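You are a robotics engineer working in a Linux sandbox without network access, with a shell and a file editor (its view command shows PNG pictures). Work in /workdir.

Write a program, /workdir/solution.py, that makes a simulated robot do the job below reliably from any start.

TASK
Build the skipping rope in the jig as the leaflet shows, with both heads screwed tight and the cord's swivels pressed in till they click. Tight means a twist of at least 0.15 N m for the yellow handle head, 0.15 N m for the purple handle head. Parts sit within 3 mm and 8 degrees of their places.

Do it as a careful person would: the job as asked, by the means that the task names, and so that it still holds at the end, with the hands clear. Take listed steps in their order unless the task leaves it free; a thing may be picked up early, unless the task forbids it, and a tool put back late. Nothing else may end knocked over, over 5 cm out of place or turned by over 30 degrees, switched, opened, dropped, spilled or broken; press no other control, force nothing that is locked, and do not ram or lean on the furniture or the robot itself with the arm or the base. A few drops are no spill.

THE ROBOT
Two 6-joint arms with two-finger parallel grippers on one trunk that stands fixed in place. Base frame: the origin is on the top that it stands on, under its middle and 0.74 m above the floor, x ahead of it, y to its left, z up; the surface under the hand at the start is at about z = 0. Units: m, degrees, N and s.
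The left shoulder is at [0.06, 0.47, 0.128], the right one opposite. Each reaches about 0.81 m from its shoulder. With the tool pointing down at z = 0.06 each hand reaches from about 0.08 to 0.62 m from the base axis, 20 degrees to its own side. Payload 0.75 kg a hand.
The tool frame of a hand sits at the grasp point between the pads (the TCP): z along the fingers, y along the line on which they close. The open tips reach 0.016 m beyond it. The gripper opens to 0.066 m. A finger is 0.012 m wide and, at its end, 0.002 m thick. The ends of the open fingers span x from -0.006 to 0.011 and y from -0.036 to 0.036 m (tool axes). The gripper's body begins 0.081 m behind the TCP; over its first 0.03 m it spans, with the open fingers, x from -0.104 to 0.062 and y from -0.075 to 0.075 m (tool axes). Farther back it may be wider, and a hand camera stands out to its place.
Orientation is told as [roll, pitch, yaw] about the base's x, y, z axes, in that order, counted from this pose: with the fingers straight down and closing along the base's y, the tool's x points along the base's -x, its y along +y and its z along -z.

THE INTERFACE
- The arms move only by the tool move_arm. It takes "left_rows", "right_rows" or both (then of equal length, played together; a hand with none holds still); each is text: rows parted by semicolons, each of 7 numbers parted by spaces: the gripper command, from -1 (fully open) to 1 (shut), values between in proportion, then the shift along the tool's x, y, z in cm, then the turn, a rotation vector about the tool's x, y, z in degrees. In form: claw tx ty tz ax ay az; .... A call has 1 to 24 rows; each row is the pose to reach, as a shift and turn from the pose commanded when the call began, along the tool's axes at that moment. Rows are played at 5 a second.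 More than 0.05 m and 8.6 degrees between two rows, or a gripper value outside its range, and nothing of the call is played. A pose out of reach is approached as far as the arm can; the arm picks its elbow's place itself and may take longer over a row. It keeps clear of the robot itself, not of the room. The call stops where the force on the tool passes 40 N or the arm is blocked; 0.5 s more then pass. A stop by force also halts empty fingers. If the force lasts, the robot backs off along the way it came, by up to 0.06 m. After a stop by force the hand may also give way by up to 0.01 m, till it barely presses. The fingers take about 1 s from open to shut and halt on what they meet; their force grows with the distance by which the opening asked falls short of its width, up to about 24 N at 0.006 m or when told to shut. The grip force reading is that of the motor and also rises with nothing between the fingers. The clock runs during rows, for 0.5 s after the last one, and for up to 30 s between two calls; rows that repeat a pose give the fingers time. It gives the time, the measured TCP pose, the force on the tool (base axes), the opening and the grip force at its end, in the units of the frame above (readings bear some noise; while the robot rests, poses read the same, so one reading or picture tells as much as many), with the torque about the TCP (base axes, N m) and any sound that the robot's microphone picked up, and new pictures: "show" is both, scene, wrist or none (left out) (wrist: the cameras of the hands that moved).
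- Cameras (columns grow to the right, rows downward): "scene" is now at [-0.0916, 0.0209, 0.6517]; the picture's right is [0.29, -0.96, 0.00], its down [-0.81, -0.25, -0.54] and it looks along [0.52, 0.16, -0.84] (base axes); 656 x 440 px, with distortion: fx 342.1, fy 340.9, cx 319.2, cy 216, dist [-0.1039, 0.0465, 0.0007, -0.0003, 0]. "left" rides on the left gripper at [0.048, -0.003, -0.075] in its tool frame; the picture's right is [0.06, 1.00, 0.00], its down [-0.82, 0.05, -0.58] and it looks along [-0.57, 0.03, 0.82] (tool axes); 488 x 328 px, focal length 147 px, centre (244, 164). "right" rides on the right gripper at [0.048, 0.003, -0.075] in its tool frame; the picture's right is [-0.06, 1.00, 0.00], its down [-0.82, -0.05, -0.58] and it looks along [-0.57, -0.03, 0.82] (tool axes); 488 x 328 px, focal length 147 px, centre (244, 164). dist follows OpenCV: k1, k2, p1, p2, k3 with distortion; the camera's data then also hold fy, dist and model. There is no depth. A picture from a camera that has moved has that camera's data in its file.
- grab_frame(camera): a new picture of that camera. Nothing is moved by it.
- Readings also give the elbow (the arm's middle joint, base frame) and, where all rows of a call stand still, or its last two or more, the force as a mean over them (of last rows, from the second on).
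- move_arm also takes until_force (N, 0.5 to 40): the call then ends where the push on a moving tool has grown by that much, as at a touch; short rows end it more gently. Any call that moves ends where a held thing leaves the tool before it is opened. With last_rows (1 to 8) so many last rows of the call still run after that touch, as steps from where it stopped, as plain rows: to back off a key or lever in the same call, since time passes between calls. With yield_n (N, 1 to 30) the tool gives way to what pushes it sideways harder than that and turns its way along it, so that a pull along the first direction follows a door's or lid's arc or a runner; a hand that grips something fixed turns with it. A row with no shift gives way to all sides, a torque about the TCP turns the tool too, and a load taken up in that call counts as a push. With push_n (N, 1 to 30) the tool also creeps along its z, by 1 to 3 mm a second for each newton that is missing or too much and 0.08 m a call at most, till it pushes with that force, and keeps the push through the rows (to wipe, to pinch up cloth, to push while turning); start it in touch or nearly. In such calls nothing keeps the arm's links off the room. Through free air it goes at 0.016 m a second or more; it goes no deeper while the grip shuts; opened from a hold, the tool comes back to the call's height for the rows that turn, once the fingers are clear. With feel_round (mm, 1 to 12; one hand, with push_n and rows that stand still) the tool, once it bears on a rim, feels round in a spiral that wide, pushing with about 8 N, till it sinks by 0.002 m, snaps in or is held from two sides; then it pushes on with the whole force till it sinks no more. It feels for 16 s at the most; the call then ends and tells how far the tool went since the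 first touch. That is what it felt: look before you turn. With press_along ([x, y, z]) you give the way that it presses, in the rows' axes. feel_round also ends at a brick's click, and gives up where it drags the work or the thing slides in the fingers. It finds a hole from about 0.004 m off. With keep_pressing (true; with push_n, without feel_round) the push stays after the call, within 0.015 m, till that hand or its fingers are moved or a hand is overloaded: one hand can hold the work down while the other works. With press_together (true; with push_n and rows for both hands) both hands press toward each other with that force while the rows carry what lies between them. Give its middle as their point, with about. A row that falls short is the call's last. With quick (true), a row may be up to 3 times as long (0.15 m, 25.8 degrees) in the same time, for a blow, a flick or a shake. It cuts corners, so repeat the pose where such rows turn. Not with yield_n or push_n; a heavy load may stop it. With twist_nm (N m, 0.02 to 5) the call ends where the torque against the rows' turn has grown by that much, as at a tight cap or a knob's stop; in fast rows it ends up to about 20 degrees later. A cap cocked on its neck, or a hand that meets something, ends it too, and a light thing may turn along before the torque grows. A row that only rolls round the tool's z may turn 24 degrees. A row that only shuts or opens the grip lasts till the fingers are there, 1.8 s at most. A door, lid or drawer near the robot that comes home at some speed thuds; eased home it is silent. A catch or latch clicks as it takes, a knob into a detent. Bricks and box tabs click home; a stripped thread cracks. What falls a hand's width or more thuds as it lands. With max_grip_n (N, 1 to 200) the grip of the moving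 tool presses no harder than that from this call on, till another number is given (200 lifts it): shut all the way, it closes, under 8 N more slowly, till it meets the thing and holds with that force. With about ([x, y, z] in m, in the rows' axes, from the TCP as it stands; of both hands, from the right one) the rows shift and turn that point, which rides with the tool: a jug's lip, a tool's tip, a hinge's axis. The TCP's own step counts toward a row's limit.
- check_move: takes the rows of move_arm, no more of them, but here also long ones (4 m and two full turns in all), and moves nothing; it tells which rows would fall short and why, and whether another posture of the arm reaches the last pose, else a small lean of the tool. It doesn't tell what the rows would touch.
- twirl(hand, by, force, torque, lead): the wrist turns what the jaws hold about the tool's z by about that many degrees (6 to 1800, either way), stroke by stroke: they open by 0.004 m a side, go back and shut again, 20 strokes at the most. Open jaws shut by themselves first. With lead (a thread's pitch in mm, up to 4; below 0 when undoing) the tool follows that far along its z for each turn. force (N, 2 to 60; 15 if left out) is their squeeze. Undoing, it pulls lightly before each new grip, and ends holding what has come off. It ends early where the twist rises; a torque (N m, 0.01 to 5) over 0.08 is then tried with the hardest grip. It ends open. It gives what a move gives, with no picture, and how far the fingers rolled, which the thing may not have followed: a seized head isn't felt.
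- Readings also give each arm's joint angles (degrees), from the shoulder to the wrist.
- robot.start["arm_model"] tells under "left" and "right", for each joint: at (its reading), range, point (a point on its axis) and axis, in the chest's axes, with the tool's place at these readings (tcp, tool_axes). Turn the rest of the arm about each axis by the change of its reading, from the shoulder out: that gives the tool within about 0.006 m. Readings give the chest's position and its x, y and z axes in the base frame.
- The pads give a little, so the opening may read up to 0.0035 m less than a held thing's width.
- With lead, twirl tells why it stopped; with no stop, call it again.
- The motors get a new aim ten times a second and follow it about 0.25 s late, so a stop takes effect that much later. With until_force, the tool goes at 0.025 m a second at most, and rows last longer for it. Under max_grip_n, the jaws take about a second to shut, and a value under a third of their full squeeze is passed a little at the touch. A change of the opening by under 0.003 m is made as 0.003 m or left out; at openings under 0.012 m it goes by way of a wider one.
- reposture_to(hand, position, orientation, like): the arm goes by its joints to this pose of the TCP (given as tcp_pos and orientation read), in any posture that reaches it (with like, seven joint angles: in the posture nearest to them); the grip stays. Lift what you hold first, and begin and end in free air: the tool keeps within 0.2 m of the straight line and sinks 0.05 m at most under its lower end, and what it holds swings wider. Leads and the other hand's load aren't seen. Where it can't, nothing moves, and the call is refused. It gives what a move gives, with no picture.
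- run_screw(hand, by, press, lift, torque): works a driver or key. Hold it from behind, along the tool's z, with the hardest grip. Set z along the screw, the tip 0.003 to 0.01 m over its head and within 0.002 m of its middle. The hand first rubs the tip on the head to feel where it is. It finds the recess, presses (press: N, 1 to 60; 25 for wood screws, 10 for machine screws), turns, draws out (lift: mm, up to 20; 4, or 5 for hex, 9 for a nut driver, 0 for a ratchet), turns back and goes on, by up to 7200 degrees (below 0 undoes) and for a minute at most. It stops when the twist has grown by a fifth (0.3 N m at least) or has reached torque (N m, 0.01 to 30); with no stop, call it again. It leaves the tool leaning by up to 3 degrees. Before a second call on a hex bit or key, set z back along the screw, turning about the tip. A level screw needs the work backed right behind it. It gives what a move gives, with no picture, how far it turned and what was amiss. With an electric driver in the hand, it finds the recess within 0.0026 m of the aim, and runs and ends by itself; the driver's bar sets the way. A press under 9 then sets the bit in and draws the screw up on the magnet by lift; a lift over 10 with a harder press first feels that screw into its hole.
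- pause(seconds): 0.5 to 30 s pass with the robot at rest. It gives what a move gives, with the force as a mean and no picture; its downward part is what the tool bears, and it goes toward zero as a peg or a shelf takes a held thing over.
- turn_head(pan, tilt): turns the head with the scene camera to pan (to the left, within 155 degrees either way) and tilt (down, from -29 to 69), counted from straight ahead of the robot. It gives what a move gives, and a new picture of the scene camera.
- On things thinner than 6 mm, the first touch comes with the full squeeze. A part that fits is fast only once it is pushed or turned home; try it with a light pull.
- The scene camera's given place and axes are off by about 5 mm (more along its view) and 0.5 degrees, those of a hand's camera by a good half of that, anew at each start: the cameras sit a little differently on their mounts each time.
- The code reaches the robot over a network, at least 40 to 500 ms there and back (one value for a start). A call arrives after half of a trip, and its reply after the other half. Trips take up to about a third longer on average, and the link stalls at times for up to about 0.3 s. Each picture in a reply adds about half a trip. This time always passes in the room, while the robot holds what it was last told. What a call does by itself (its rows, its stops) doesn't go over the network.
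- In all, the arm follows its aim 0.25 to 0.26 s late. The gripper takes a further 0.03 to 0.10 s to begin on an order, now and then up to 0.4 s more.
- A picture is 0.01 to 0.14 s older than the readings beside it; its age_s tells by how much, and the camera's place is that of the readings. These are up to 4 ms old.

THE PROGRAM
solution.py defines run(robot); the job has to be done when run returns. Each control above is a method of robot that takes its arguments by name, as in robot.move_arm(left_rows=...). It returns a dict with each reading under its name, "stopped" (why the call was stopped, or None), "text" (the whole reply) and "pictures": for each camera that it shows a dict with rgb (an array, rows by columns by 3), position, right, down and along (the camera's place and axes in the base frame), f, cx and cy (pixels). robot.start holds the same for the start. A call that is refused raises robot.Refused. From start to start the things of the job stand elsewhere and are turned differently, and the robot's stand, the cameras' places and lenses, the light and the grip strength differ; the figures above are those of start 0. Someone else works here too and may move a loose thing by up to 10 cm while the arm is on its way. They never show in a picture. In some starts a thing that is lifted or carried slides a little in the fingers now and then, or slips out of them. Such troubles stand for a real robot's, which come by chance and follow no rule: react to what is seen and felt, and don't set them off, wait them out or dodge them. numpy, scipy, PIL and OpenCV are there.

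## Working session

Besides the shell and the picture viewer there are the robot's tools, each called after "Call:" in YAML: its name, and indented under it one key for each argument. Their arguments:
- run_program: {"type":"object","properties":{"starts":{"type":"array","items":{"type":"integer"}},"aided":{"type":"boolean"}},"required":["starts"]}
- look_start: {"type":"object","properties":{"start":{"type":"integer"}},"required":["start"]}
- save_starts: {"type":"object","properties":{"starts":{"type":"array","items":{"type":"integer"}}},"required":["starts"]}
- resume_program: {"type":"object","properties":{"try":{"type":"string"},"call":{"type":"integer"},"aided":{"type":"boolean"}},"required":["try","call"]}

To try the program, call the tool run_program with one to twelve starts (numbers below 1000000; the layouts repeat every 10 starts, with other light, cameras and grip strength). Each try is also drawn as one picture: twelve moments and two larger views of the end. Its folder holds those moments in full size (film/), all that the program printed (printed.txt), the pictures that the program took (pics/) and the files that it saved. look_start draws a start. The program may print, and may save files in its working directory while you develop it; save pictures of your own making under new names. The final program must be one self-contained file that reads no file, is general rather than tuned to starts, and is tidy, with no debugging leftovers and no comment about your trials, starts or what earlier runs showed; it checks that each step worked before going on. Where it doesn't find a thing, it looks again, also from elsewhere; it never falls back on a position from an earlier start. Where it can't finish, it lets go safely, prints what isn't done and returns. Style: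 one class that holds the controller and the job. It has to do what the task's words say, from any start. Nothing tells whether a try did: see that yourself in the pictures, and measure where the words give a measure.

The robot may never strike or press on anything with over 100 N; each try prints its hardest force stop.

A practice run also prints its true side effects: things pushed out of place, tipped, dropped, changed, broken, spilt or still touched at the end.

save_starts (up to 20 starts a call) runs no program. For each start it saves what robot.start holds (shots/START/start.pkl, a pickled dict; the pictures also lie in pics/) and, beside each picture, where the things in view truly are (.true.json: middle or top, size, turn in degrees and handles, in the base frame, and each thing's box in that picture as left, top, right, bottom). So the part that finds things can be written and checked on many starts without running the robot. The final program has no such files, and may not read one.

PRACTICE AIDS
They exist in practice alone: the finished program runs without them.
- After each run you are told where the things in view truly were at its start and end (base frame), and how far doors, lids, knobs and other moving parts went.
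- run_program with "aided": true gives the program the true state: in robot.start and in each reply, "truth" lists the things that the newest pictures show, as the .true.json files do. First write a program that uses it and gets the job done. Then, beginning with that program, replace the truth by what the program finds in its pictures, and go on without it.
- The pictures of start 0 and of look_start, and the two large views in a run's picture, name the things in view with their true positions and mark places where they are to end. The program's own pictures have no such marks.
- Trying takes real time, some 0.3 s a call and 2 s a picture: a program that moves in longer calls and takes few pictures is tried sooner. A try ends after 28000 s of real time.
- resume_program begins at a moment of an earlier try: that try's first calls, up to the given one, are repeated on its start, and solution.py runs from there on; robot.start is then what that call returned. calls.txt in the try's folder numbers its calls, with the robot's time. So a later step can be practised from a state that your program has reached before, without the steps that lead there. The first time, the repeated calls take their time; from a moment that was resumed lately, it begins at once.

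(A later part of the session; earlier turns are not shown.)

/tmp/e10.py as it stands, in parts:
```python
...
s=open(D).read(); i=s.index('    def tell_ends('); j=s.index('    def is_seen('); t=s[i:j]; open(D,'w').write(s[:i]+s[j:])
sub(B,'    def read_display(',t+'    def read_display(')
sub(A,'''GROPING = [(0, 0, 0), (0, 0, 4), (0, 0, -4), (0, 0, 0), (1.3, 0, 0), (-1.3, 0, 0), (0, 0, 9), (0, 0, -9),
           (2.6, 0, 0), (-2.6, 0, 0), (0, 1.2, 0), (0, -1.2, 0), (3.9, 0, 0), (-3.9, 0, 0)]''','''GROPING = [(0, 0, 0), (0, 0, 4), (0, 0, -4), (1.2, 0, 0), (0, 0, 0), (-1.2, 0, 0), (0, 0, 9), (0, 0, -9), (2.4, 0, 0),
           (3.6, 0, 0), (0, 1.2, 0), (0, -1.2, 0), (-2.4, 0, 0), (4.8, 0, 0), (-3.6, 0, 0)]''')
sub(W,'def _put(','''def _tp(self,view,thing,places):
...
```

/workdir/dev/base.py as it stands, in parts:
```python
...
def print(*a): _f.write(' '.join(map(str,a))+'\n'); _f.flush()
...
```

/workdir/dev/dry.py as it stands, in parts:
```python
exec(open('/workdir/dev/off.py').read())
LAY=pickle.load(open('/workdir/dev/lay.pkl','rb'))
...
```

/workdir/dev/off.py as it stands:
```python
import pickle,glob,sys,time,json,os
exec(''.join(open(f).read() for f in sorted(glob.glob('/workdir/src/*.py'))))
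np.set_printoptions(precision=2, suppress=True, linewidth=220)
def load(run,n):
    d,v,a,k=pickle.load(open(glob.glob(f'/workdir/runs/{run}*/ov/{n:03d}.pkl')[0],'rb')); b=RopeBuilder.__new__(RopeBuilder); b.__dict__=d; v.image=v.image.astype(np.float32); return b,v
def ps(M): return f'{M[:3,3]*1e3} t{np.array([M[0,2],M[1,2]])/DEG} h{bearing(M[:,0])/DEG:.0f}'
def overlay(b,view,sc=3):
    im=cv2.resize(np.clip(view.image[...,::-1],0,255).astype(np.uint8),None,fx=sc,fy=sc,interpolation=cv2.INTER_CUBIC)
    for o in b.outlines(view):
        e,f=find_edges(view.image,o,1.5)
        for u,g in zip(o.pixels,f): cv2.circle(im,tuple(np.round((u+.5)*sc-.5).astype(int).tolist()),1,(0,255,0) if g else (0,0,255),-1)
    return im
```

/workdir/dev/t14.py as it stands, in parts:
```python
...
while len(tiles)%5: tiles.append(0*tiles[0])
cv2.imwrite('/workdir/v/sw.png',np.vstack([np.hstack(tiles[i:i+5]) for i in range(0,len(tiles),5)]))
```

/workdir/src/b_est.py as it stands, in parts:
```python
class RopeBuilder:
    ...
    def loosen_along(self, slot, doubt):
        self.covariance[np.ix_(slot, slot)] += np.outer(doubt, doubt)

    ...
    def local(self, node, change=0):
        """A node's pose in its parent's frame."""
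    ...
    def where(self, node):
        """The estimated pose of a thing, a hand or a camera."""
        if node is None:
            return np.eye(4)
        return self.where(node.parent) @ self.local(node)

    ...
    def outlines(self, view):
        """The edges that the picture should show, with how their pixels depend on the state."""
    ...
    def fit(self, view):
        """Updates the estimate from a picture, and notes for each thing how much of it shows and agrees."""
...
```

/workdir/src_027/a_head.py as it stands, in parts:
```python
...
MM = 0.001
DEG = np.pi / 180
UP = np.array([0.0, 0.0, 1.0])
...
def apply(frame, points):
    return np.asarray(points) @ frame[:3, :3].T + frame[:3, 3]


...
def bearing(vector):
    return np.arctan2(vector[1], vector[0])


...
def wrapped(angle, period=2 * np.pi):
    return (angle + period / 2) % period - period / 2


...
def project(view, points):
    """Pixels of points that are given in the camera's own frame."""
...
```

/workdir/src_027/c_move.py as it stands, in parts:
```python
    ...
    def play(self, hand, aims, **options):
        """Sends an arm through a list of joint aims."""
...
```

Call:
run_program:
  starts: [80,81,82,83,84,85,86,87,88,89]
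  aided: false

```text
start 80: the program ran to its end; ended at 1387 s after 947 calls; force stops 0; side effects: none; picture: runs/027_start80/film.png
truly, at the start (base frame, m): yellow handle core middle [0.171, -0.078, 0.072], turned -57.0 degrees; purple handle core middle [0.138, -0.027, 0.072], turned -57.0 degrees; purple foam ring middle [0.187, 0.432, 0.009], turned -127.0 degrees; yellow foam ring middle [0.25, 0.513, 0.009], turned -87.0 degrees; purple foam ring middle [0.321, 0.307, 0.009], turned -94.0 degrees; yellow foam ring middle [0.387, 0.358, 0.009], turned -58.0 degrees; yellow foam ring middle [0.245, 0.424, 0.009], turned -69.0 degrees; purple foam ring middle [0.26, 0.293, 0.009], turned -85.0 degrees; yellow foam ring middle [0.323, 0.525, 0.009], turned -107.0 degrees; purple foam ring middle [0.5, 0.174, 0.009], turned -66.0 degrees; yellow foam ring middle [0.376, 0.503, 0.009], turned -112.0 degrees; purple foam ring middle [0.373, 0.421, 0.009], turned -108.0 degrees; skip counter middle [0.462, 0.349, 0.017], turned -67.0 degrees; yellow handle head middle [0.459, 0.294, 0.019], turned -94.0 degrees; yellow swivel middle [0.204, -0.128, 0.026], turned -57.0 degrees; purple handle head middle [0.455, 0.469, 0.019], turned -88.0 degrees
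truly, at the end (base frame, m): purple foam ring middle [0.338, 0.093, 0.125], turned -161.0 degrees; yellow foam ring middle [0.338, 0.187, 0.091], turned -145.0 degrees; purple foam ring middle [0.338, 0.188, 0.04], turned -117.0 degrees; yellow foam ring middle [0.338, 0.092, 0.04], turned -90.0 degrees; yellow foam ring middle [0.337, 0.188, 0.057], turned -108.0 degrees; purple foam ring middle [0.338, 0.188, 0.074], turned -101.0 degrees; yellow foam ring middle [0.338, 0.092, 0.108], turned -168.0 degrees; purple foam ring middle [0.338, 0.092, 0.057], turned -90.0 degrees; yellow foam ring middle [0.338, 0.092, 0.074], turned -171.0 degrees; purple foam ring middle [0.338, 0.093, 0.091], turned -152.0 degrees; skip counter middle [0.338, 0.187, 0.117], turned -86.0 degrees; yellow handle head middle [0.338, 0.188, 0.153], turned 46.0 degrees; yellow swivel middle [0.338, 0.188, 0.178], turned -89.0 degrees; purple handle head middle [0.338, 0.092, 0.153], turned -114.0 degrees; purple swivel middle [0.338, 0.092, 0.178], turned -97.0 degrees; blue score bar middle [0.253, -0.405, 0.013], turned -90.0 degrees
The skipping rope is built.

start 81: the program ran to its end; ended at 1314 s after 911 calls; force stops 0; side effects: none; picture: runs/027_start81/film.png
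truly, at the start (base frame, m): yellow handle core middle [0.194, -0.056, 0.072], turned -129.0 degrees; purple handle core middle [0.231, -0.009, 0.072], turned -129.0 degrees; purple foam ring middle [0.219, 0.41, 0.009], turned -97.0 degrees; yellow foam ring middle [0.252, 0.494, 0.009], turned -121.0 degrees; purple foam ring middle [0.388, 0.205, 0.009], turned -127.0 degrees; yellow foam ring middle [0.287, 0.3, 0.009], turned -88.0 degrees; yellow foam ring middle [0.459, 0.387, 0.009], turned -57.0 degrees; purple foam ring middle [0.181, 0.328, 0.009], turned -78.0 degrees; yellow foam ring middle [0.346, 0.566, 0.009], turned -81.0 degrees; purple foam ring middle [0.29, 0.248, 0.009], turned -69.0 degrees; yellow foam ring middle [0.37, 0.407, 0.009], turned -128.0 degrees; purple foam ring middle [0.357, 0.345, 0.009], turned -99.0 degrees; skip counter middle [0.458, 0.307, 0.017], turned -121.0 degrees; yellow handle head middle [0.501, 0.249, 0.019], turned -73.0 degrees; yellow swivel middle [0.156, -0.103, 0.026], turned -129.0 degrees; purple handle head middle [0.431, 0.516, 0.019], turned -93.0 degrees
truly, at the end (base frame, m): purple foam ring middle [0.339, 0.092, 0.125], turned -134.0 degrees; yellow foam ring middle [0.338, 0.187, 0.091], turned -172.0 degrees; purple foam ring middle [0.338, 0.187, 0.04], turned -160.0 degrees; yellow foam ring middle [0.338, 0.092, 0.04], turned -101.0 degrees; yellow foam ring middle [0.338, 0.092, 0.074], turned 40.0 degrees; purple foam ring middle [0.338, 0.092, 0.091], turned -92.0 degrees; yellow foam ring middle [0.338, 0.091, 0.108], turned -163.0 degrees; purple foam ring middle [0.338, 0.092, 0.057], turned -31.0 degrees; yellow foam ring middle [0.338, 0.188, 0.057], turned -150.0 degrees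; purple foam ring middle [0.338, 0.188, 0.074], turned -109.0 degrees; skip counter middle [0.339, 0.188, 0.117], turned -91.0 degrees; yellow handle head middle [0.338, 0.188, 0.153], turned 107.0 degrees; yellow swivel middle [0.338, 0.188, 0.178], turned -91.0 degrees; purple handle head middle [0.338, 0.092, 0.153], turned -155.0 degrees; purple swivel middle [0.338, 0.092, 0.178], turned -97.0 degrees; blue score bar middle [0.253, -0.405, 0.013], turned -90.0 degrees
The skipping rope is built.

start 82: the program ran to its end; ended at 1582 s after 1070 calls; force stops 0; side effects: none; picture: runs/027_start82/film.png
truly, at the start (base frame, m): yellow handle core middle [0.182, -0.1, 0.072], turned -114.0 degrees; purple handle core middle [0.207, -0.045, 0.072], turned -114.0 degrees; purple foam ring middle [0.2, 0.507, 0.009], turned -68.0 degrees; yellow foam ring middle [0.259, 0.549, 0.009], turned -108.0 degrees; purple foam ring middle [0.196, 0.234, 0.009], turned -69.0 degrees; yellow foam ring middle [0.457, 0.242, 0.009], turned -104.0 degrees; yellow foam ring middle [0.269, 0.299, 0.009], turned -94.0 degrees; purple foam ring middle [0.214, 0.341, 0.009], turned -66.0 degrees; yellow foam ring middle [0.446, 0.571, 0.009], turned -67.0 degrees; purple foam ring middle [0.412, 0.308, 0.009], turned -101.0 degrees; yellow foam ring middle [0.369, 0.362, 0.009], turned -58.0 degrees; purple foam ring middle [0.36, 0.307, 0.009], turned -94.0 degrees; skip counter middle [0.424, 0.361, 0.017], turned -91.0 degrees; yellow handle head middle [0.379, 0.239, 0.019], turned -66.0 degrees; yellow swivel middle [0.158, -0.155, 0.026], turned -114.0 degrees; purple handle head middle [0.437, 0.493, 0.019], turned -99.0 degrees
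truly, at the end (base frame, m): purple foam ring middle [0.338, 0.091, 0.125], turned -126.0 degrees; yellow foam ring middle [0.339, 0.188, 0.091], turned -176.0 degrees; purple foam ring middle [0.338, 0.091, 0.057], turned -55.0 degrees; yellow foam ring middle [0.337, 0.091, 0.04], turned -150.0 degrees; yellow foam ring middle [0.338, 0.188, 0.057], turned -117.0 degrees; purple foam ring middle [0.338, 0.091, 0.091], turned -84.0 degrees; yellow foam ring middle [0.338, 0.092, 0.108], turned -71.0 degrees; purple foam ring middle [0.338, 0.188, 0.074], turned -71.0 degrees; yellow foam ring middle [0.337, 0.092, 0.074], turned -91.0 degrees; purple foam ring middle [0.338, 0.188, 0.04], turned -102.0 degrees; skip counter middle [0.338, 0.187, 0.117], turned -89.0 degrees; yellow handle head middle [0.338, 0.188, 0.153], turned -45.0 degrees; yellow swivel middle [0.338, 0.188, 0.178], turned -91.0 degrees; purple handle head middle [0.338, 0.092, 0.153], turned 167.0 degrees; purple swivel middle [0.338, 0.092, 0.178], turned -85.0 degrees; blue score bar middle [0.253, -0.405, 0.013], turned -90.0 degrees
The skipping rope is built.

start 83: the program ran to its end; ended at 1389 s after 949 calls; force stops 0; side effects: none; picture: runs/027_start83/film.png
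truly, at the start (base frame, m): yellow handle core middle [0.289, -0.131, 0.072], turned -94.0 degrees; purple handle core middle [0.294, -0.071, 0.072], turned -94.0 degrees; purple foam ring middle [0.283, 0.486, 0.009], turned -87.0 degrees; yellow foam ring middle [0.361, 0.574, 0.009], turned -87.0 degrees; purple foam ring middle [0.234, 0.233, 0.009], turned -109.0 degrees; yellow foam ring middle [0.276, 0.305, 0.009], turned -66.0 degrees; yellow foam ring middle [0.356, 0.361, 0.009], turned -98.0 degrees; purple foam ring middle [0.238, 0.376, 0.009], turned -76.0 degrees; yellow foam ring middle [0.19, 0.574, 0.009], turned -84.0 degrees; purple foam ring middle [0.339, 0.294, 0.009], turned -101.0 degrees; yellow foam ring middle [0.384, 0.466, 0.009], turned -56.0 degrees; purple foam ring middle [0.326, 0.428, 0.009], turned -57.0 degrees; skip counter middle [0.446, 0.398, 0.017], turned -61.0 degrees; yellow handle head middle [0.455, 0.221, 0.019], turned -115.0 degrees; yellow swivel middle [0.285, -0.191, 0.026], turned -94.0 degrees; purple handle head middle [0.451, 0.506, 0.019], turned -64.0 degrees
truly, at the end (base frame, m): purple foam ring middle [0.339, 0.092, 0.125], turned -157.0 degrees; yellow foam ring middle [0.338, 0.188, 0.091], turned -166.0 degrees; purple foam ring middle [0.338, 0.092, 0.057], turned -109.0 degrees; yellow foam ring middle [0.338, 0.093, 0.04], turned -81.0 degrees; yellow foam ring middle [0.337, 0.188, 0.057], turned -121.0 degrees; purple foam ring middle [0.338, 0.188, 0.074], turned -86.0 degrees; yellow foam ring middle [0.339, 0.092, 0.108], turned -174.0 degrees; purple foam ring middle [0.338, 0.188, 0.04], turned -118.0 degrees; yellow foam ring middle [0.338, 0.092, 0.074], turned -110.0 degrees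; purple foam ring middle [0.338, 0.092, 0.091], turned -90.0 degrees; skip counter middle [0.338, 0.188, 0.117], turned -87.0 degrees; yellow handle head middle [0.338, 0.188, 0.153], turned 18.0 degrees; yellow swivel middle [0.338, 0.188, 0.178], turned -86.0 degrees; purple handle head middle [0.338, 0.092, 0.153], turned 147.0 degrees; purple swivel middle [0.338, 0.092, 0.178], turned -87.0 degrees; blue score bar middle [0.253, -0.405, 0.013], turned -90.0 degrees
The skipping rope is built.

start 84: the program ran to its end; ended at 1440 s after 1016 calls; force stops 0; side effects: none; picture: runs/027_start84/film.png
truly, at the start (base frame, m): yellow handle core middle [0.317, -0.108, 0.072], turned -78.0 degrees; purple handle core middle [0.305, -0.049, 0.072], turned -78.0 degrees; purple foam ring middle [0.313, 0.483, 0.009], turned -117.0 degrees; yellow foam ring middle [0.242, 0.524, 0.009], turned -69.0 degrees; purple foam ring middle [0.282, 0.194, 0.009], turned -127.0 degrees; yellow foam ring middle [0.422, 0.245, 0.009], turned -95.0 degrees; yellow foam ring middle [0.353, 0.39, 0.009], turned -111.0 degrees; purple foam ring middle [0.29, 0.286, 0.009], turned -111.0 degrees; yellow foam ring middle [0.386, 0.558, 0.009], turned -63.0 degrees; purple foam ring middle [0.363, 0.311, 0.009], turned -73.0 degrees; yellow foam ring middle [0.471, 0.496, 0.009], turned -114.0 degrees; purple foam ring middle [0.233, 0.323, 0.009], turned -115.0 degrees; skip counter middle [0.468, 0.436, 0.017], turned -99.0 degrees; yellow handle head middle [0.531, 0.184, 0.019], turned -57.0 degrees; yellow swivel middle [0.329, -0.167, 0.026], turned -78.0 degrees; purple handle head middle [0.443, 0.337, 0.019], turned -62.0 degrees
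truly, at the end (base frame, m): purple foam ring middle [0.338, 0.092, 0.125], turned 171.0 degrees; yellow foam ring middle [0.338, 0.188, 0.091], turned -132.0 degrees; purple foam ring middle [0.338, 0.188, 0.04], turned 7.0 degrees; yellow foam ring middle [0.338, 0.092, 0.04], turned -125.0 degrees; yellow foam ring middle [0.338, 0.188, 0.057], turned -159.0 degrees; purple foam ring middle [0.337, 0.092, 0.057], turned -139.0 degrees; yellow foam ring middle [0.338, 0.092, 0.108], turned -140.0 degrees; purple foam ring middle [0.338, 0.188, 0.074], turned -96.0 degrees; yellow foam ring middle [0.338, 0.092, 0.074], turned 51.0 degrees; purple foam ring middle [0.338, 0.092, 0.091], turned -130.0 degrees; skip counter middle [0.339, 0.188, 0.117], turned -88.0 degrees; yellow handle head middle [0.338, 0.188, 0.153], turned 73.0 degrees; yellow swivel middle [0.338, 0.188, 0.178], turned -90.0 degrees; purple handle head middle [0.338, 0.092, 0.153], turned 59.0 degrees; purple swivel middle [0.338, 0.092, 0.178], turned -91.0 degrees; blue score bar middle [0.253, -0.405, 0.013], turned -90.0 degrees
The skipping rope is built.

start 85: the program ran to its end; ended at 1569 s after 1109 calls; force stops 0; side effects: none; picture: runs/027_start85/film.png
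truly, at the start (base frame, m): yellow handle core middle [0.273, -0.12, 0.072], turned -66.0 degrees; purple handle core middle [0.248, -0.066, 0.072], turned -66.0 degrees; purple foam ring middle [0.248, 0.513, 0.009], turned -100.0 degrees; yellow foam ring middle [0.467, 0.515, 0.009], turned -97.0 degrees; purple foam ring middle [0.209, 0.217, 0.009], turned -92.0 degrees; yellow foam ring middle [0.265, 0.31, 0.009], turned -123.0 degrees; yellow foam ring middle [0.373, 0.369, 0.009], turned -116.0 degrees; purple foam ring middle [0.252, 0.4, 0.009], turned -64.0 degrees; yellow foam ring middle [0.335, 0.57, 0.009], turned -87.0 degrees; purple foam ring middle [0.295, 0.254, 0.009], turned -95.0 degrees; yellow foam ring middle [0.34, 0.498, 0.009], turned -106.0 degrees; purple foam ring middle [0.185, 0.429, 0.009], turned -108.0 degrees; skip counter middle [0.455, 0.39, 0.017], turned -93.0 degrees; yellow handle head middle [0.415, 0.222, 0.019], turned -78.0 degrees; yellow swivel middle [0.297, -0.175, 0.026], turned -66.0 degrees; purple handle head middle [0.44, 0.45, 0.019], turned -128.0 degrees
truly, at the end (base frame, m): purple foam ring middle [0.338, 0.092, 0.125], turned -170.0 degrees; yellow foam ring middle [0.338, 0.188, 0.091], turned 69.0 degrees; purple foam ring middle [0.338, 0.092, 0.057], turned -93.0 degrees; yellow foam ring middle [0.338, 0.093, 0.04], turned -137.0 degrees; yellow foam ring middle [0.338, 0.188, 0.057], turned -150.0 degrees; purple foam ring middle [0.338, 0.188, 0.074], turned -95.0 degrees; yellow foam ring middle [0.338, 0.092, 0.108], turned -170.0 degrees; purple foam ring middle [0.337, 0.188, 0.04], turned -120.0 degrees; yellow foam ring middle [0.338, 0.093, 0.074], turned -166.0 degrees; purple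 foam ring middle [0.338, 0.092, 0.091], turned -148.0 degrees; skip counter middle [0.338, 0.188, 0.117], turned -94.0 degrees; yellow handle head middle [0.338, 0.188, 0.153], turned 46.0 degrees; yellow swivel middle [0.338, 0.188, 0.178], turned -77.0 degrees; purple handle head middle [0.338, 0.092, 0.153], turned -74.0 degrees; purple swivel middle [0.338, 0.092, 0.178], turned -88.0 degrees; blue score bar middle [0.253, -0.405, 0.013], turned -90.0 degrees
The skipping rope is built.

start 86: the program ran to its end; ended at 1580 s after 1082 calls; force stops 0; side effects: none; picture: runs/027_start86/film.png
truly, at the start (base frame, m): yellow handle core middle [0.316, -0.128, 0.072], turned -100.0 degrees; purple handle core middle [0.326, -0.069, 0.072], turned -100.0 degrees; purple foam ring middle [0.178, 0.423, 0.009], turned -66.0 degrees; yellow foam ring middle [0.439, 0.536, 0.009], turned -88.0 degrees; purple foam ring middle [0.389, 0.197, 0.009], turned -86.0 degrees; yellow foam ring middle [0.383, 0.367, 0.009], turned -101.0 degrees; yellow foam ring middle [0.436, 0.398, 0.009], turned -115.0 degrees; purple foam ring middle [0.274, 0.322, 0.009], turned -79.0 degrees; yellow foam ring middle [0.271, 0.478, 0.009], turned -59.0 degrees; purple foam ring middle [0.285, 0.241, 0.009], turned -87.0 degrees; yellow foam ring middle [0.38, 0.477, 0.009], turned -99.0 degrees; purple foam ring middle [0.319, 0.409, 0.009], turned -94.0 degrees; skip counter middle [0.446, 0.311, 0.017], turned -88.0 degrees; yellow handle head middle [0.539, 0.199, 0.019], turned -101.0 degrees; yellow swivel middle [0.306, -0.187, 0.026], turned -100.0 degrees; purple handle head middle [0.455, 0.463, 0.019], turned -106.0 degrees
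truly, at the end (base frame, m): purple foam ring middle [0.338, 0.092, 0.125], turned -122.0 degrees; yellow foam ring middle [0.338, 0.092, 0.108], turned 115.0 degrees; purple foam ring middle [0.338, 0.189, 0.04], turned -134.0 degrees; yellow foam ring middle [0.338, 0.092, 0.04], turned -122.0 degrees; yellow foam ring middle [0.338, 0.189, 0.057], turned 147.0 degrees; purple foam ring middle [0.338, 0.189, 0.074], turned -92.0 degrees; yellow foam ring middle [0.338, 0.189, 0.091], turned -108.0 degrees; purple foam ring middle [0.338, 0.092, 0.057], turned -123.0 degrees; yellow foam ring middle [0.338, 0.092, 0.074], turned -162.0 degrees; purple foam ring middle [0.338, 0.091, 0.091], turned -142.0 degrees; skip counter middle [0.338, 0.189, 0.117], turned -89.0 degrees; yellow handle head middle [0.338, 0.188, 0.153], turned 52.0 degrees; yellow swivel middle [0.338, 0.188, 0.178], turned -91.0 degrees; purple handle head middle [0.338, 0.092, 0.153], turned 136.0 degrees; purple swivel middle [0.338, 0.092, 0.178], turned -82.0 degrees; blue score bar middle [0.253, -0.405, 0.013], turned -90.0 degrees
The skipping rope is built.

start 87: the program ran to its end; ended at 1307 s after 970 calls; force stops 0; side effects: none; picture: runs/027_start87/film.png
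truly, at the start (base frame, m): yellow handle core middle [0.168, -0.106, 0.072], turned -96.0 degrees; purple handle core middle [0.174, -0.046, 0.072], turned -96.0 degrees; purple foam ring middle [0.437, 0.519, 0.009], turned -119.0 degrees; yellow foam ring middle [0.383, 0.569, 0.009], turned -107.0 degrees; purple foam ring middle [0.201, 0.267, 0.009], turned -83.0 degrees; yellow foam ring middle [0.265, 0.253, 0.009], turned -64.0 degrees; yellow foam ring middle [0.271, 0.309, 0.009], turned -87.0 degrees; purple foam ring middle [0.181, 0.316, 0.009], turned -93.0 degrees; yellow foam ring middle [0.243, 0.587, 0.009], turned -94.0 degrees; purple foam ring middle [0.331, 0.285, 0.009], turned -87.0 degrees; yellow foam ring middle [0.25, 0.374, 0.009], turned -116.0 degrees; purple foam ring middle [0.186, 0.396, 0.009], turned -69.0 degrees; skip counter middle [0.426, 0.367, 0.017], turned -115.0 degrees; yellow handle head middle [0.434, 0.262, 0.019], turned -114.0 degrees; yellow swivel middle [0.161, -0.165, 0.026], turned -96.0 degrees; purple handle head middle [0.47, 0.465, 0.019], turned -85.0 degrees
truly, at the end (base frame, m): purple foam ring middle [0.338, 0.091, 0.125], turned 92.0 degrees; yellow foam ring middle [0.338, 0.188, 0.091], turned -171.0 degrees; purple foam ring middle [0.338, 0.091, 0.057], turned -91.0 degrees; yellow foam ring middle [0.338, 0.091, 0.04], turned -56.0 degrees; yellow foam ring middle [0.338, 0.188, 0.057], turned -84.0 degrees; purple foam ring middle [0.338, 0.188, 0.074], turned -88.0 degrees; yellow foam ring middle [0.338, 0.091, 0.108], turned -180.0 degrees; purple foam ring middle [0.338, 0.188, 0.04], turned -99.0 degrees; yellow foam ring middle [0.338, 0.092, 0.074], turned -133.0 degrees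; purple foam ring middle [0.337, 0.091, 0.091], turned -90.0 degrees; skip counter middle [0.338, 0.188, 0.117], turned -92.0 degrees; yellow handle head middle [0.338, 0.188, 0.153], turned 16.0 degrees; yellow swivel middle [0.338, 0.188, 0.178], turned -87.0 degrees; purple handle head middle [0.338, 0.092, 0.153], turned 129.0 degrees; purple swivel middle [0.338, 0.092, 0.178], turned -83.0 degrees; blue score bar middle [0.253, -0.405, 0.013], turned -90.0 degrees
The skipping rope is built.

start 88: the program ran to its end; ended at 1445 s after 1007 calls; force stops 0; side effects: none; picture: runs/027_start88/film.png
truly, at the start (base frame, m): yellow handle core middle [0.292, -0.102, 0.072], turned -92.0 degrees; purple handle core middle [0.294, -0.042, 0.072], turned -92.0 degrees; purple foam ring middle [0.195, 0.508, 0.009], turned -107.0 degrees; yellow foam ring middle [0.266, 0.476, 0.009], turned -101.0 degrees; purple foam ring middle [0.179, 0.195, 0.009], turned -50.0 degrees; yellow foam ring middle [0.217, 0.251, 0.009], turned -61.0 degrees; yellow foam ring middle [0.226, 0.305, 0.009], turned -107.0 degrees; purple foam ring middle [0.334, 0.406, 0.009], turned -89.0 degrees; yellow foam ring middle [0.291, 0.603, 0.009], turned -103.0 degrees; purple foam ring middle [0.352, 0.209, 0.009], turned -82.0 degrees; yellow foam ring middle [0.319, 0.533, 0.009], turned -82.0 degrees; purple foam ring middle [0.375, 0.349, 0.009], turned -68.0 degrees; skip counter middle [0.428, 0.362, 0.017], turned -85.0 degrees; yellow handle head middle [0.425, 0.303, 0.019], turned -85.0 degrees; yellow swivel middle [0.29, -0.162, 0.026], turned -92.0 degrees; purple handle head middle [0.388, 0.475, 0.019], turned -81.0 degrees
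truly, at the end (base frame, m): purple handle core middle [0.288, 0.092, 0.076], turned -90.0 degrees; purple foam ring middle [0.288, 0.092, 0.125], turned 175.0 degrees; yellow foam ring middle [0.288, 0.092, 0.074], turned -166.0 degrees; purple foam ring middle [0.288, 0.092, 0.057], turned -56.0 degrees; yellow foam ring middle [0.288, 0.092, 0.04], turned -77.0 degrees; yellow foam ring middle [0.288, 0.189, 0.057], turned -117.0 degrees; purple foam ring middle [0.288, 0.092, 0.091], turned -141.0 degrees; yellow foam ring middle [0.288, 0.092, 0.108], turned 159.0 degrees; purple foam ring middle [0.288, 0.188, 0.04], turned -123.0 degrees; yellow foam ring middle [0.288, 0.188, 0.091], turned -141.0 degrees; purple foam ring middle [0.288, 0.188, 0.074], turned -98.0 degrees; skip counter middle [0.288, 0.189, 0.117], turned -91.0 degrees; yellow handle head middle [0.288, 0.188, 0.153], turned 170.0 degrees; yellow swivel middle [0.288, 0.188, 0.178], turned -91.0 degrees; purple handle head middle [0.288, 0.092, 0.153], turned -130.0 degrees; purple swivel middle [0.288, 0.092, 0.178], turned -89.0 degrees
The skipping rope is built.

start 89: the program ran to its end; ended at 1268 s after 974 calls; force stops 0; side effects: none; picture: runs/027_start89/film.png
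truly, at the start (base frame, m): yellow handle core middle [0.184, -0.09, 0.072], turned -114.0 degrees; purple handle core middle [0.208, -0.035, 0.072], turned -114.0 degrees; purple foam ring middle [0.436, 0.377, 0.009], turned -127.0 degrees; yellow foam ring middle [0.26, 0.478, 0.009], turned -100.0 degrees; purple foam ring middle [0.449, 0.213, 0.009], turned -88.0 degrees; yellow foam ring middle [0.257, 0.286, 0.009], turned -96.0 degrees; yellow foam ring middle [0.305, 0.305, 0.009], turned -90.0 degrees; purple foam ring middle [0.225, 0.364, 0.009], turned -85.0 degrees; yellow foam ring middle [0.382, 0.577, 0.009], turned -64.0 degrees; purple foam ring middle [0.379, 0.341, 0.009], turned -101.0 degrees; yellow foam ring middle [0.389, 0.502, 0.009], turned -85.0 degrees; purple foam ring middle [0.337, 0.438, 0.009], turned -113.0 degrees; skip counter middle [0.454, 0.437, 0.017], turned -95.0 degrees; yellow handle head middle [0.437, 0.287, 0.019], turned -105.0 degrees; yellow swivel middle [0.16, -0.145, 0.026], turned -114.0 degrees; purple handle head middle [0.445, 0.497, 0.019], turned -104.0 degrees
truly, at the end (base frame, m): purple foam ring middle [0.338, 0.092, 0.091], turned -113.0 degrees; yellow foam ring middle [0.338, 0.092, 0.074], turned -164.0 degrees; purple foam ring middle [0.339, 0.188, 0.04], turned -103.0 degrees; yellow foam ring middle [0.337, 0.092, 0.04], turned -127.0 degrees; yellow foam ring middle [0.338, 0.188, 0.057], turned -101.0 degrees; purple foam ring middle [0.338, 0.188, 0.074], turned -98.0 degrees; yellow foam ring middle [0.338, 0.093, 0.108], turned -136.0 degrees; purple foam ring middle [0.338, 0.092, 0.057], turned -132.0 degrees; yellow foam ring middle [0.338, 0.188, 0.091], turned -144.0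 degrees; purple foam ring middle [0.338, 0.093, 0.125], turned -168.0 degrees; skip counter middle [0.338, 0.189, 0.117], turned -92.0 degrees; yellow handle head middle [0.338, 0.188, 0.153], turned 43.0 degrees; yellow swivel middle [0.338, 0.188, 0.178], turned -91.0 degrees; purple handle head middle [0.338, 0.092, 0.153], turned 150.0 degrees; purple swivel middle [0.338, 0.092, 0.178], turned -90.0 degrees; blue score bar middle [0.253, -0.405, 0.013], turned -90.0 degrees
The skipping rope is built.
```

View /workdir/runs/027_start85/film.png

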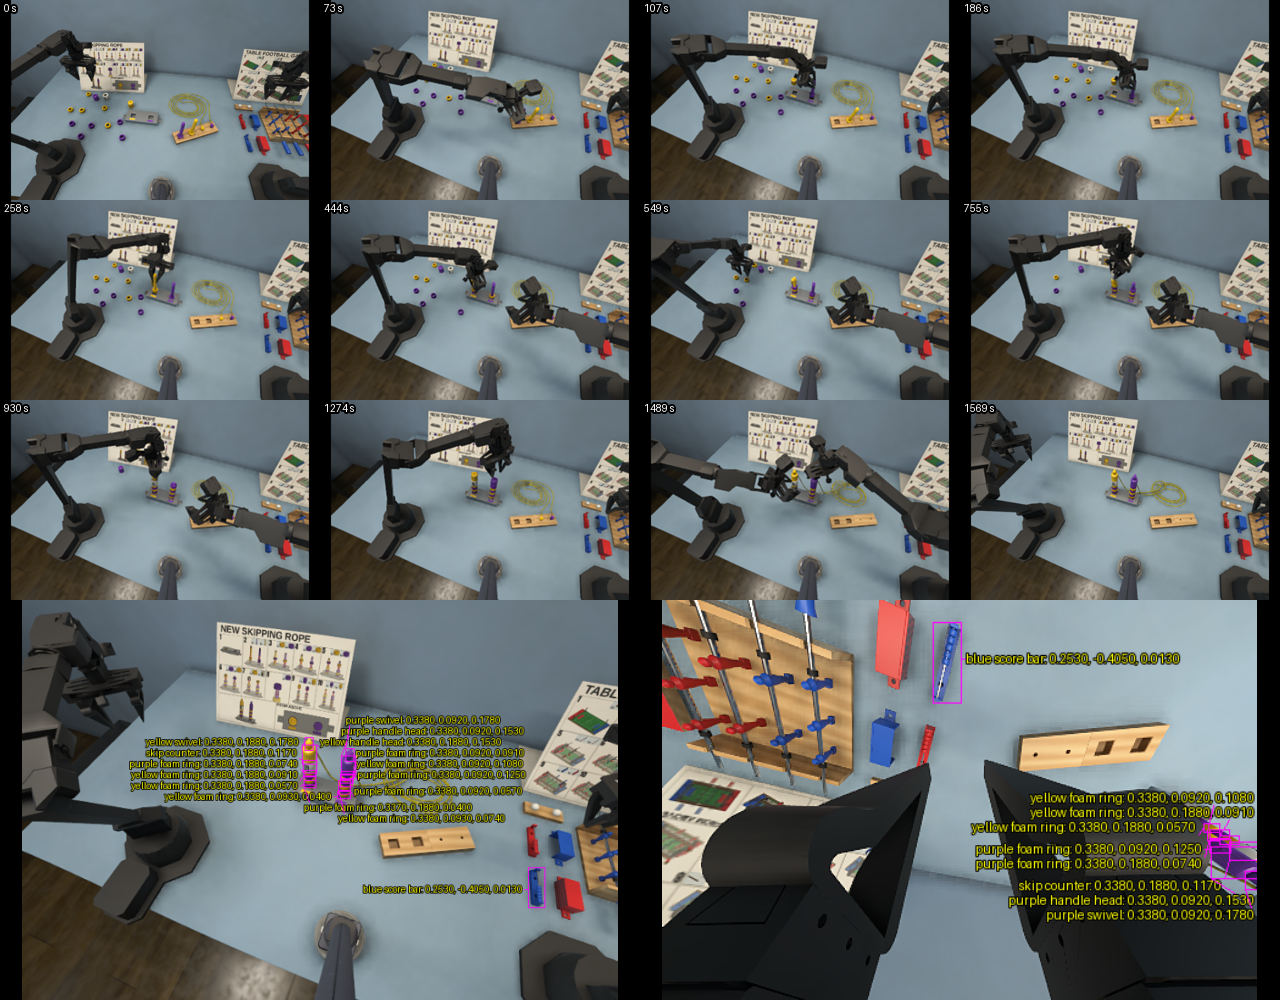

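```bash
cd /workdir; cp solution.py dev/final_027.py; ls runs/027_start85 runs/027_start85/film; ls runs/027_start85/pics | wc -l; ls runs/027_start85/pics | tail -30; ls start0/pics; ls start0
```

```text
runs/027_start85:
calls.txt
film
film.png
pics
printed.txt
solution.py

runs/027_start85/film:
00_0s.png
01_73s.png
02_107s.png
03_186s.png
04_258s.png
05_444s.png
06_549s.png
07_755s.png
08_930s.png
09_1274s.png
10_1489s.png
11_1569s.png
356
837_left.json
837_left.png
838_right.json
838_right.png
850_left.json
850_left.png
851_right.json
851_right.png
853_left.json
853_left.png
854_right.json
854_right.png
858_left.json
858_left.png
859_right.json
859_right.png
951_left.json
951_left.png
959_left.json
959_left.png
974_left.json
974_left.png
987_left.json
987_left.png
988_right.json
988_right.png
997_left.json
997_left.png
998_right.json
998_right.png
000_left.json
000_left.png
000_right.json
000_right.png
000_scene.json
000_scene.png
pics
```

```bash
cd /workdir && for k in 60 61 62 63 64 65 66 67 68 69; do echo "== $k"; awk '/STEP .* yellow swivel/{p=1} p' runs/024_start$k/out.txt | grep -E 'TRUE.*swivel|STEP|seen' | sed -E 's/TRUE (y|p)[a-z]+ swivel \[[^]]*, ([0-9.]+)\] (yaw )?(-?[0-9.]+).*/\1:\4/; s/^seen.*/|/; s/STEP ([0-9]+) ([a-z]+).*/\n\2/' | tr '\n' ' ' | cut -c1-330; echo; done
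```

```text
== 60
 yellow y:-86.0 | y:-86.0  purple | y:-85.0 | | 

== 61
 yellow y:-91.0 | y:-91.0  purple | y:-91.0 | | 

== 62
 yellow y:-91.0 | y:-91.0  purple | y:-91.0 | | 

== 63
 yellow y:-88.0 | y:-88.0  purple | y:-88.0 | | 

== 64
 yellow y:-88.0 | y:-88.0  purple | y:-88.0 | | 

== 65
 yellow y:-78.0 | y:-79.0  purple | y:-79.0 | | 

== 66
 yellow y:-89.0 | y:-89.0  purple | y:-89.0 | | 

== 67
 yellow y:-90.0 | y:-90.0  purple | y:-90.0 | | 

== 68
 yellow y:-88.0 | y:-88.0  purple | y:-88.0 | | 

== 69
 yellow y:-96.0 | y:-96.0  purple | y:-96.0 | | 
```

```bash
cd /workdir && cat > /tmp/tw.py <<'EOF'
import pickle,numpy as np
for k in range(60,70):
    f=open(f'runs/024_start{k}/play.pkl','rb'); R=[]
    try:
        while 1: R.append(pickle.load(f))
    except EOFError: pass
    out=[]
    for i,r in enumerate(R):
        n,h,who,a0,q0,aims,q,F,M,st=r
        if who=='roll' and abs(aims[-1][5]-q0[5])>2 and np.sign(aims[-1][5]-q0[5])==np.sign([x for x in R if x[2]=='tighten'][0][5][-1][5]-[x for x in R if x[2]=='tighten'][0][3][5]): out.append(f"r{M[2]:.2f}{'!' if st else ''}")
        if who=='tighten' and R[i+1][2]!='tighten': out.append('T['+' '.join(f'{x[8][2]:.2f}@{np.degrees(x[6][5]):.1f}' for x in R[i-3:i+1] if x[2]=='tighten')+']\n   ')
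    print(k,' '.join(out))
EOF
python3 /tmp/tw.py
```

```text
60 r0.02 r0.06 r0.01 r-0.17! T[0.14@15.3 0.14@13.2 0.29@12.2 0.37@10.4]
    r0.03 r0.06 r0.05 r0.01! T[0.25@-91.1 0.10@-94.4 0.11@-96.3 0.07@-98.4]
    r-0.17! T[0.02@154.5 0.07@152.6 0.23@151.7 0.43@151.1]
   
61 r0.04 r0.04 r0.04 r0.05 r-0.01! T[0.02@34.4 0.15@33.2 0.29@32.0 0.36@30.6]
    r0.04 r0.01 r0.01 r-0.07! T[0.03@-61.0 0.08@-62.8 0.27@-63.5 0.50@-64.2]
   
62 r0.02 r0.04 r0.03 r-0.37! T[0.05@38.8 0.06@37.2 0.21@36.1 0.37@34.9]
    r0.03 r0.04 r0.04 r-0.05! T[0.07@-28.2 0.20@-29.7 0.23@-30.8 0.05@-34.2]
    r-0.51! T[0.08@143.2 0.12@141.2 0.26@140.5 0.38@139.1]
   
63 r0.00 r0.05 r0.07 r-0.05! T[0.21@17.1 0.23@15.4 0.29@13.6 0.30@11.6]
    r-0.01 r0.02 r0.03 r0.03! T[0.19@-93.2 0.25@-94.4 0.29@-96.4 0.34@-97.9]
   
64 r0.00 r0.05 r0.03 r0.04 r-0.07! T[0.20@17.0 0.22@15.2 0.24@13.4 0.32@11.5]
    r0.00 r0.01 r0.02 r-0.11! T[0.06@-86.2 0.10@-88.0 0.29@-88.8 0.28@-90.8]
   
65 r0.02 r0.00 r0.03 r-0.21! T[0.27@19.2 0.27@17.5 0.26@15.5 0.31@13.8]
    r0.05 r0.05 r0.02 r-0.02! T[0.09@-121.7 0.12@-123.7 0.20@-125.4 0.25@-126.4]
    r-0.10! T[0.09@154.3 0.15@152.7 0.32@152.1 0.51@150.9]
   
66 r0.07 r0.02 r0.05 r-0.16! T[0.22@5.9 0.27@4.2 0.27@2.6 0.30@0.7]
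    r0.02 r0.04 r0.07 r-0.09! T[0.17@-78.6 0.09@-81.2 0.08@-83.1 0.08@-85.4]
    r-0.15! T[0.08@139.2 0.11@137.3 0.28@136.3 0.42@135.5]
   
67 r0.01 r0.01 r0.06 r-0.10! T[0.07@20.5 0.09@18.3 0.23@17.5 0.37@16.3]
    r0.02 r0.03 r0.03 r-0.02! T[0.12@-87.9 0.12@-89.5 0.28@-90.5 0.50@-91.1]
   
68 r0.03 r0.05 r-0.01 r0.04 r0.02 r-0.12! T[0.26@-1.6 0.25@-3.1 0.27@-4.8 0.30@-7.1]
    r0.02 r0.05 r0.06 r-0.02! T[0.08@-88.0 0.06@-90.0 0.18@-91.2 0.38@-92.3]
   
69 r0.03 r0.03 r0.05 r-0.13! T[0.05@12.1 0.20@11.1 0.34@9.7 0.40@8.2]
    r0.01 r0.02 r0.05 r-0.33! T[0.05@-86.7 0.06@-88.5 0.20@-90.1 0.36@-90.7]
   
```

```bash
cd /workdir && for k in 60 61 62 63 64 65 66 67 68 69; do echo "== $k"; awk '/STEP .* yellow swivel/{p=1} p' runs/024_start$k/out.txt | grep -E 'HELD|STEP' | awk '/STEP/{if(l)print l; print; n=0; l=""; next} {if(n++==0)print; l=$0} END{print l}' | cut -c1-110; done | head -70; awk '/STEP .* yellow swivel/{p=1} p' runs/024_start65/out.txt | head -30 | cut -c1-170
```

```text
== 60
STEP 798 yellow swivel on yellow head
look 823 left HELD 0.7 [11.2 0.1 29.2] t[-29.1 0.1] h-126
look 883 right HELD 1.0 [11.7 0.1 28.9] t[-28.2 -0.5] h-127
STEP 924 purple swivel on purple head
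look 938 right pswi:0.5 HELD 0.5 [16.3 -0.4 22.6] t[-46.7 0.9] h-86
look 2213 left HELD 0.7 [18.2 -0.1 26.9] t[-45.5 -0.2] h-86
== 61
STEP 824 yellow swivel on yellow head
look 842 left pswi:0.4 HELD 0.8 [ 7.4 0.1 31. ] t[-19.6 -0. ] h-112
look 894 right HELD 0.9 [ 7. -0.2 30.8] t[-16.6 -0.3] h-112
STEP 927 purple swivel on purple head
look 944 right HELD 0.7 [11.8 0.2 27.4] t[-36.8 -0.2] h-64
look 999 left HELD 0.0 [12. 0.4 27.1] t[-36.5 -1.4] h-64
== 62
STEP 803 yellow swivel on yellow head
look 835 left HELD 0.8 [ 6.8 0.5 31.9] t[-19.5 -0.9] h-113
look 874 right HELD 0.8 [ 6.5 0.6 32.2] t[-19.1 -1. ] h-113
STEP 901 purple swivel on purple head
look 914 right HELD 0.8 [13.6 0.3 25.9] t[-36.7 -0.1] h-72
look 941 left HELD 1.0 [13.5 0.2 25.9] t[-36.7 -0.4] h-72
== 63
STEP 862 yellow swivel on yellow head
look 881 left HELD 0.7 [13.6 0.6 28.9] t[-36.7 -1. ] h-115
look 898 right HELD 1.0 [13.7 0.4 26.9] t[-35.1 -0.7] h-116
STEP 924 purple swivel on purple head
look 935 right HELD 0.8 [15.4 0.4 26. ] t[-37. -0.3] h-71
look 983 left HELD 0.9 [15.3 0.3 26.2] t[-37. -1.1] h-71
== 64
STEP 880 yellow swivel on yellow head
look 895 left HELD 0.8 [15.3 0.2 28.2] t[-36.7 -0.1] h-123
look 930 right HELD 1.0 [15.6 0.1 27.3] t[-36.5 0.3] h-123
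STEP 957 purple swivel on purple head
look 971 right HELD 0.9 [16.9 0.2 24.3] t[-42.7 0.4] h-85
look 1048 left HELD 0.5 [16.9 0. 24.6] t[-42.6 -0.1] h-85
== 65
STEP 814 yellow swivel on yellow head
look 832 left HELD 0.7 [15.5 0.7 24.1] t[-42.3 -0.6] h-126
look 851 right HELD 0.4 [15.3 0.8 24.3] t[-42.4 -0.7] h-126
STEP 876 purple swivel on purple head
look 901 right HELD 0.8 [10.7 -0. 29.2] t[-28.5 -0.6] h-44
look 933 left HELD 0.8 [10.2 0.2 29.4] t[-28.4 -0.6] h-44
== 66
STEP 868 yellow swivel on yellow head
look 885 left HELD 0.8 [15.6 -0.1 26.6] t[-37.2 0.2] h-115
look 945 right HELD 1.0 [15.7 -0.3 26.1] t[-36.9 0.3] h-115
STEP 986 purple swivel on purple head
look 1011 right HELD 0.6 [12.9 -0.5 27.2] t[-36.6 0.9] h-74
look 1067 left wcou:0.4 HELD 0.7 [12.6 -0.7 27.4] t[-36.6 0.7] h-74
== 67
STEP 817 yellow swivel on yellow head
look 838 left HELD 0.7 [11.3 0.1 30. ] t[-28.9 0.9] h-119
look 868 right HELD 1.0 [10.2 0.3 32.8] t[-28.3 0.9] h-119
STEP 893 purple swivel on purple head
look 904 right HELD 0.5 [14.3 -0.4 27.1] t[-36.9 0.1] h-71
look 979 left HELD 1.0 [14.4 -0.2 27.3] t[-36.8 0.1] h-71
== 68
STEP 985 yellow swivel on yellow head
look 1007 left HELD 0.9 [11.1 -0.2 29.2] t[-28.6 0.3] h-126
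look 1047 right HELD 1.0 [11.2 -0.2 28.8] t[-28.4 0.7] h-126
STEP 1075 purple swivel on purple head
look 1087 right HELD 0.8 [11. 0.2 28.9] t[-28.7 -0.1] h-69
look 1116 left HELD 1.0 [10.9 0.1 28.9] t[-28.7 -0.5] h-69
== 69
STEP 832 yellow swivel on yellow head
look 850 left yswi:0.0 HELD 0.0 [ 6.8 -2.1 31.4] t[-19.6 0.1] h-112
look 869 right HELD 0.8 [13.6 0.5 30.9] t[-17.3 -0.6] h-112
STEP 897 purple swivel on purple head
look 912 right HELD 0.7 [13.3 0.4 26. ] t[-36.5 -0.2] h-72
look 940 left HELD 0.8 [13.3 0.3 26.1] t[-36.6 0.2] h-72
STEP 814 yellow swivel on yellow head
> 819 1129.9 move_arm left {} [0.3093, 0.0047, 0.1687] F[0.3, -0.4, -0.3] M[0.03, 0.01, -0.01] w0.0303 g0.1 ['left hand out of reach, approached as far as the arm can: ro
SETBACK 819 the left hand stopped: out of reach ['press_swivel', 'fetch', 'grasp', 'travel', 'route', 'follow', 'play', 'play']
grasp 822 yellow swivel mid [ 298.2 -175. 26.3] axis [-0. -0. 10.] left w30 lean48 head-24 1s
true [0.296, -0.173, 0.026] yaw -66.0 tilt 0
look 825 left
grasp 827 yellow swivel mid [ 298.6 -174.4 26.3] axis [-0. -0. 10.] left w30 lean48 head-24 1s
true [0.296, -0.173, 0.026] yaw -66.0 tilt 0
settle 2 calls err [-0.1 0.8 -1.4] [-0.3 0.7 0.4]
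look 832 left HELD 0.7 [15.5 0.7 24.1] t[-42.3 -0.6] h-126
look 832 left HELD 0.7 [14.8 0.7 25.5] t[-42. -0.7] h-126
look 832 left HELD 0.7 [15.5 0.7 24.1] t[-42.3 -0.6] h-126
look 845 left wcou:0.1 HELD 0.9 [15.3 0.8 24.2] t[-42.3 -0.7] h-126
look 846 right HELD 0.2 [15.3 0.8 24.2] t[-42.3 -0.7] h-126
settle 2 calls err [-0.3 -0.3 -0.3] [ 0.6 -0.7 -0.9]
look 850 left wcou:0.2 HELD 0.9 [15.2 0.8 24.4] t[-42.3 -0.7] h-126
look 851 right HELD 0.4 [15.3 0.8 24.3] t[-42.4 -0.7] h-126
hovering yellow swivel [-0.9 0.6 6.1] at [340.2 187.5 177.8]
TRUE yellow handle core [0.338, 0.188, 0.076] -178.0 0 [0.008, 0.145]
TRUE yellow handle head [0.338, 0.188, 0.153] 43.0 0 [0.134, 0.172]
TRUE yellow swivel [0.336, 0.189, 0.193] -78.0 1 [0.178, 0.208]
dip 11.1 sunk 12.7 in 9 [-1.5 1.2 -1.8]
> 870 1201.4 move_arm left {} [0.3314, 0.1916, 0.1893] F[1.6, 0.2, 11.6] M[-0.05, -0.18, 0.07] w0.0152 g31.5 ['heard: snap']
dip 12.0 sunk 2.2 in 10 [ 1.6 0.2 11.6]
look 876 left wcou:0.2
seen 876 yellow swivel 1.0 0.42 [ 0. 0.1 29.4] t[0. 0.] h15
TRUE yellow swivel [0.338, 0.188, 0.178] yaw -79.0 tilt 0 [0.163, 0.193]
MARK done 876
STEP 876 purple swivel on purple head
look 882 right
```

```bash
cd /workdir && cat > dev/t15.py <<'EOF'
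exec(open('/workdir/dev/off.py').read())
import re
true={60:4,61:-1,62:-1,63:2,64:2,65:-4,66:1,67:0,68:2,69:-6}
tiles=[]
for k in range(60,70):
  L=open(f'/workdir/runs/024_start{k}/out.txt').read()
  for col in ('yellow','purple'):
    T=L[L.index(f'{col} swivel on'):]; T=T[:T.index('MARK')]
    ns=sorted({int(m) for m in re.findall(r'look (\d+) \w+ .*HELD',T)}); ns=ns[:1]+ns[-4:]; out=[]
    for n in ns:
        b,v=load(f'024_start{k}',n); s=b.swivels[col]; h0=bearing(b.where(s)[:,0])
        ax=b.local(s)[:3,2]; b.loosen_along(s.slot[3:],6*DEG*ax); b.fit(v)
        sd=np.sqrt(ax@b.covariance[np.ix_(s.slot[3:],s.slot[3:])]@ax)/DEG
        out.append(f'{v.camera.name[0]}{wrapped(bearing(b.where(s)[:,0])-h0)/DEG:+.1f}({sd:.1f})')
        if n in ns[-2:] and k in (60,65,69,66,61):
            P=np.linalg.inv(b.where(v.camera))@b.where(s)
            c=project(v,apply(P,22*MM*UP)); sc=4; R=28
            M=np.float32([[sc,0,(R-c[0])*sc],[0,sc,(R-c[1])*sc]])
            im=cv2.warpAffine(np.clip(v.image[...,::-1],0,255).astype(np.uint8),M,(224,224),flags=cv2.INTER_CUBIC)
            for o in b.outlines(v):
                if o.owner is s:
                    for u in o.pixels: cv2.circle(im,tuple(np.int32((u-c+R)*sc).tolist()),1,(0,255,0),-1)
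            cv2.putText(im,f'{k} {n} {v.camera.name}',(3,14),0,.45,(0,0,255)); tiles.append(im)
    print(k,col,true[k] if col=='yellow' else '?',f'{wrapped(h0-bearing(b.where(b.jig)[:,0]))/DEG:.1f}',' '.join(out))
cv2.imwrite('/workdir/v/sw.png',np.vstack([np.hstack(tiles[i:i+4]) for i in range(0,len(tiles),4)]))
EOF
OMP_NUM_THREADS=1 python3 dev/t15.py
```

```text
60 yellow 4 0.5 l-0.0(5.6) l+0.4(5.9) r+0.3(6.0) l+0.1(5.8) r+0.0(6.0)
60 purple ? 0.3 r-0.7(5.7) r+1.3(5.4) l+0.2(6.0) r-0.4(5.4) l-0.1(6.0)
61 yellow -1 -0.3 l-0.7(3.3) l+0.6(2.1) r-0.1(6.0) l+0.4(2.0) r+0.6(6.0)
61 purple ? 0.2 r+0.1(5.9) r-0.5(5.9) l-0.0(6.0) r-0.5(5.8) l+0.0(6.0)
62 yellow -1 0.2 l+0.0(2.1) l+0.3(1.7) r+0.4(6.0) l-0.2(1.5) r-0.3(6.0)
62 purple ? -0.1 r-1.1(5.8) r+0.0(5.9) l-0.2(6.0) r+0.2(5.8) l-0.5(6.0)
63 yellow 2 -0.5 l-0.6(5.6) l+1.0(5.5) r-0.5(6.0) l+0.3(5.5) r-0.4(6.0)
63 purple ? -0.3 r-0.8(5.9) r+0.1(5.7) l-0.1(6.0) r+0.4(5.7) l-0.0(6.0)
64 yellow 2 0.1 l+0.2(5.8) l-0.6(5.8) r+0.7(6.0) l+1.7(5.8) r-0.3(6.0)
64 purple ? 0.4 r-0.9(5.9) r+0.1(5.8) l+0.0(6.0) r+0.5(5.8) l-0.2(6.0)
65 yellow -4 14.1 l-1.0(5.9) l+0.7(5.9) r-0.0(6.0) l-1.2(5.8) r+0.2(6.0)
65 purple ? 0.4 r+0.4(5.9) r+0.0(5.9) l-0.3(6.0) r+0.6(5.9) l-0.1(6.0)
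66 yellow 1 0.4 l-1.4(5.6) l-1.0(5.6) r-0.4(6.0) l-1.1(5.6) r-0.3(6.0)
66 purple ? -0.3 r+1.4(5.8) r-0.3(5.9) l-0.0(6.0) r-0.7(5.8) l+0.0(6.0)
67 yellow 0 -0.6 l-0.2(5.8) l-0.8(5.6) r-0.5(6.0) l-0.8(5.8) r-0.0(6.0)
67 purple ? -0.1 r-0.4(5.9) r-0.0(5.7) l+0.2(6.0) r-0.8(5.7) l-0.3(6.0)
68 yellow 2 -0.1 l-1.4(5.4) l+0.3(5.6) r+0.1(6.0) l+0.8(5.7) r+0.0(6.0)
68 purple ? 0.5 r+0.3(5.7) r-0.4(5.8) l+0.3(6.0) r+0.1(5.6) l+0.3(6.0)
69 yellow -6 -0.2 l-2.0(3.2) l-4.6(1.5) r-0.5(6.0) l-4.2(1.3) r+0.7(6.0)
69 purple ? -0.4 r-0.5(5.8) r-0.8(5.9) l+0.0(6.0) r+1.2(5.9) l-0.0(6.0)
```

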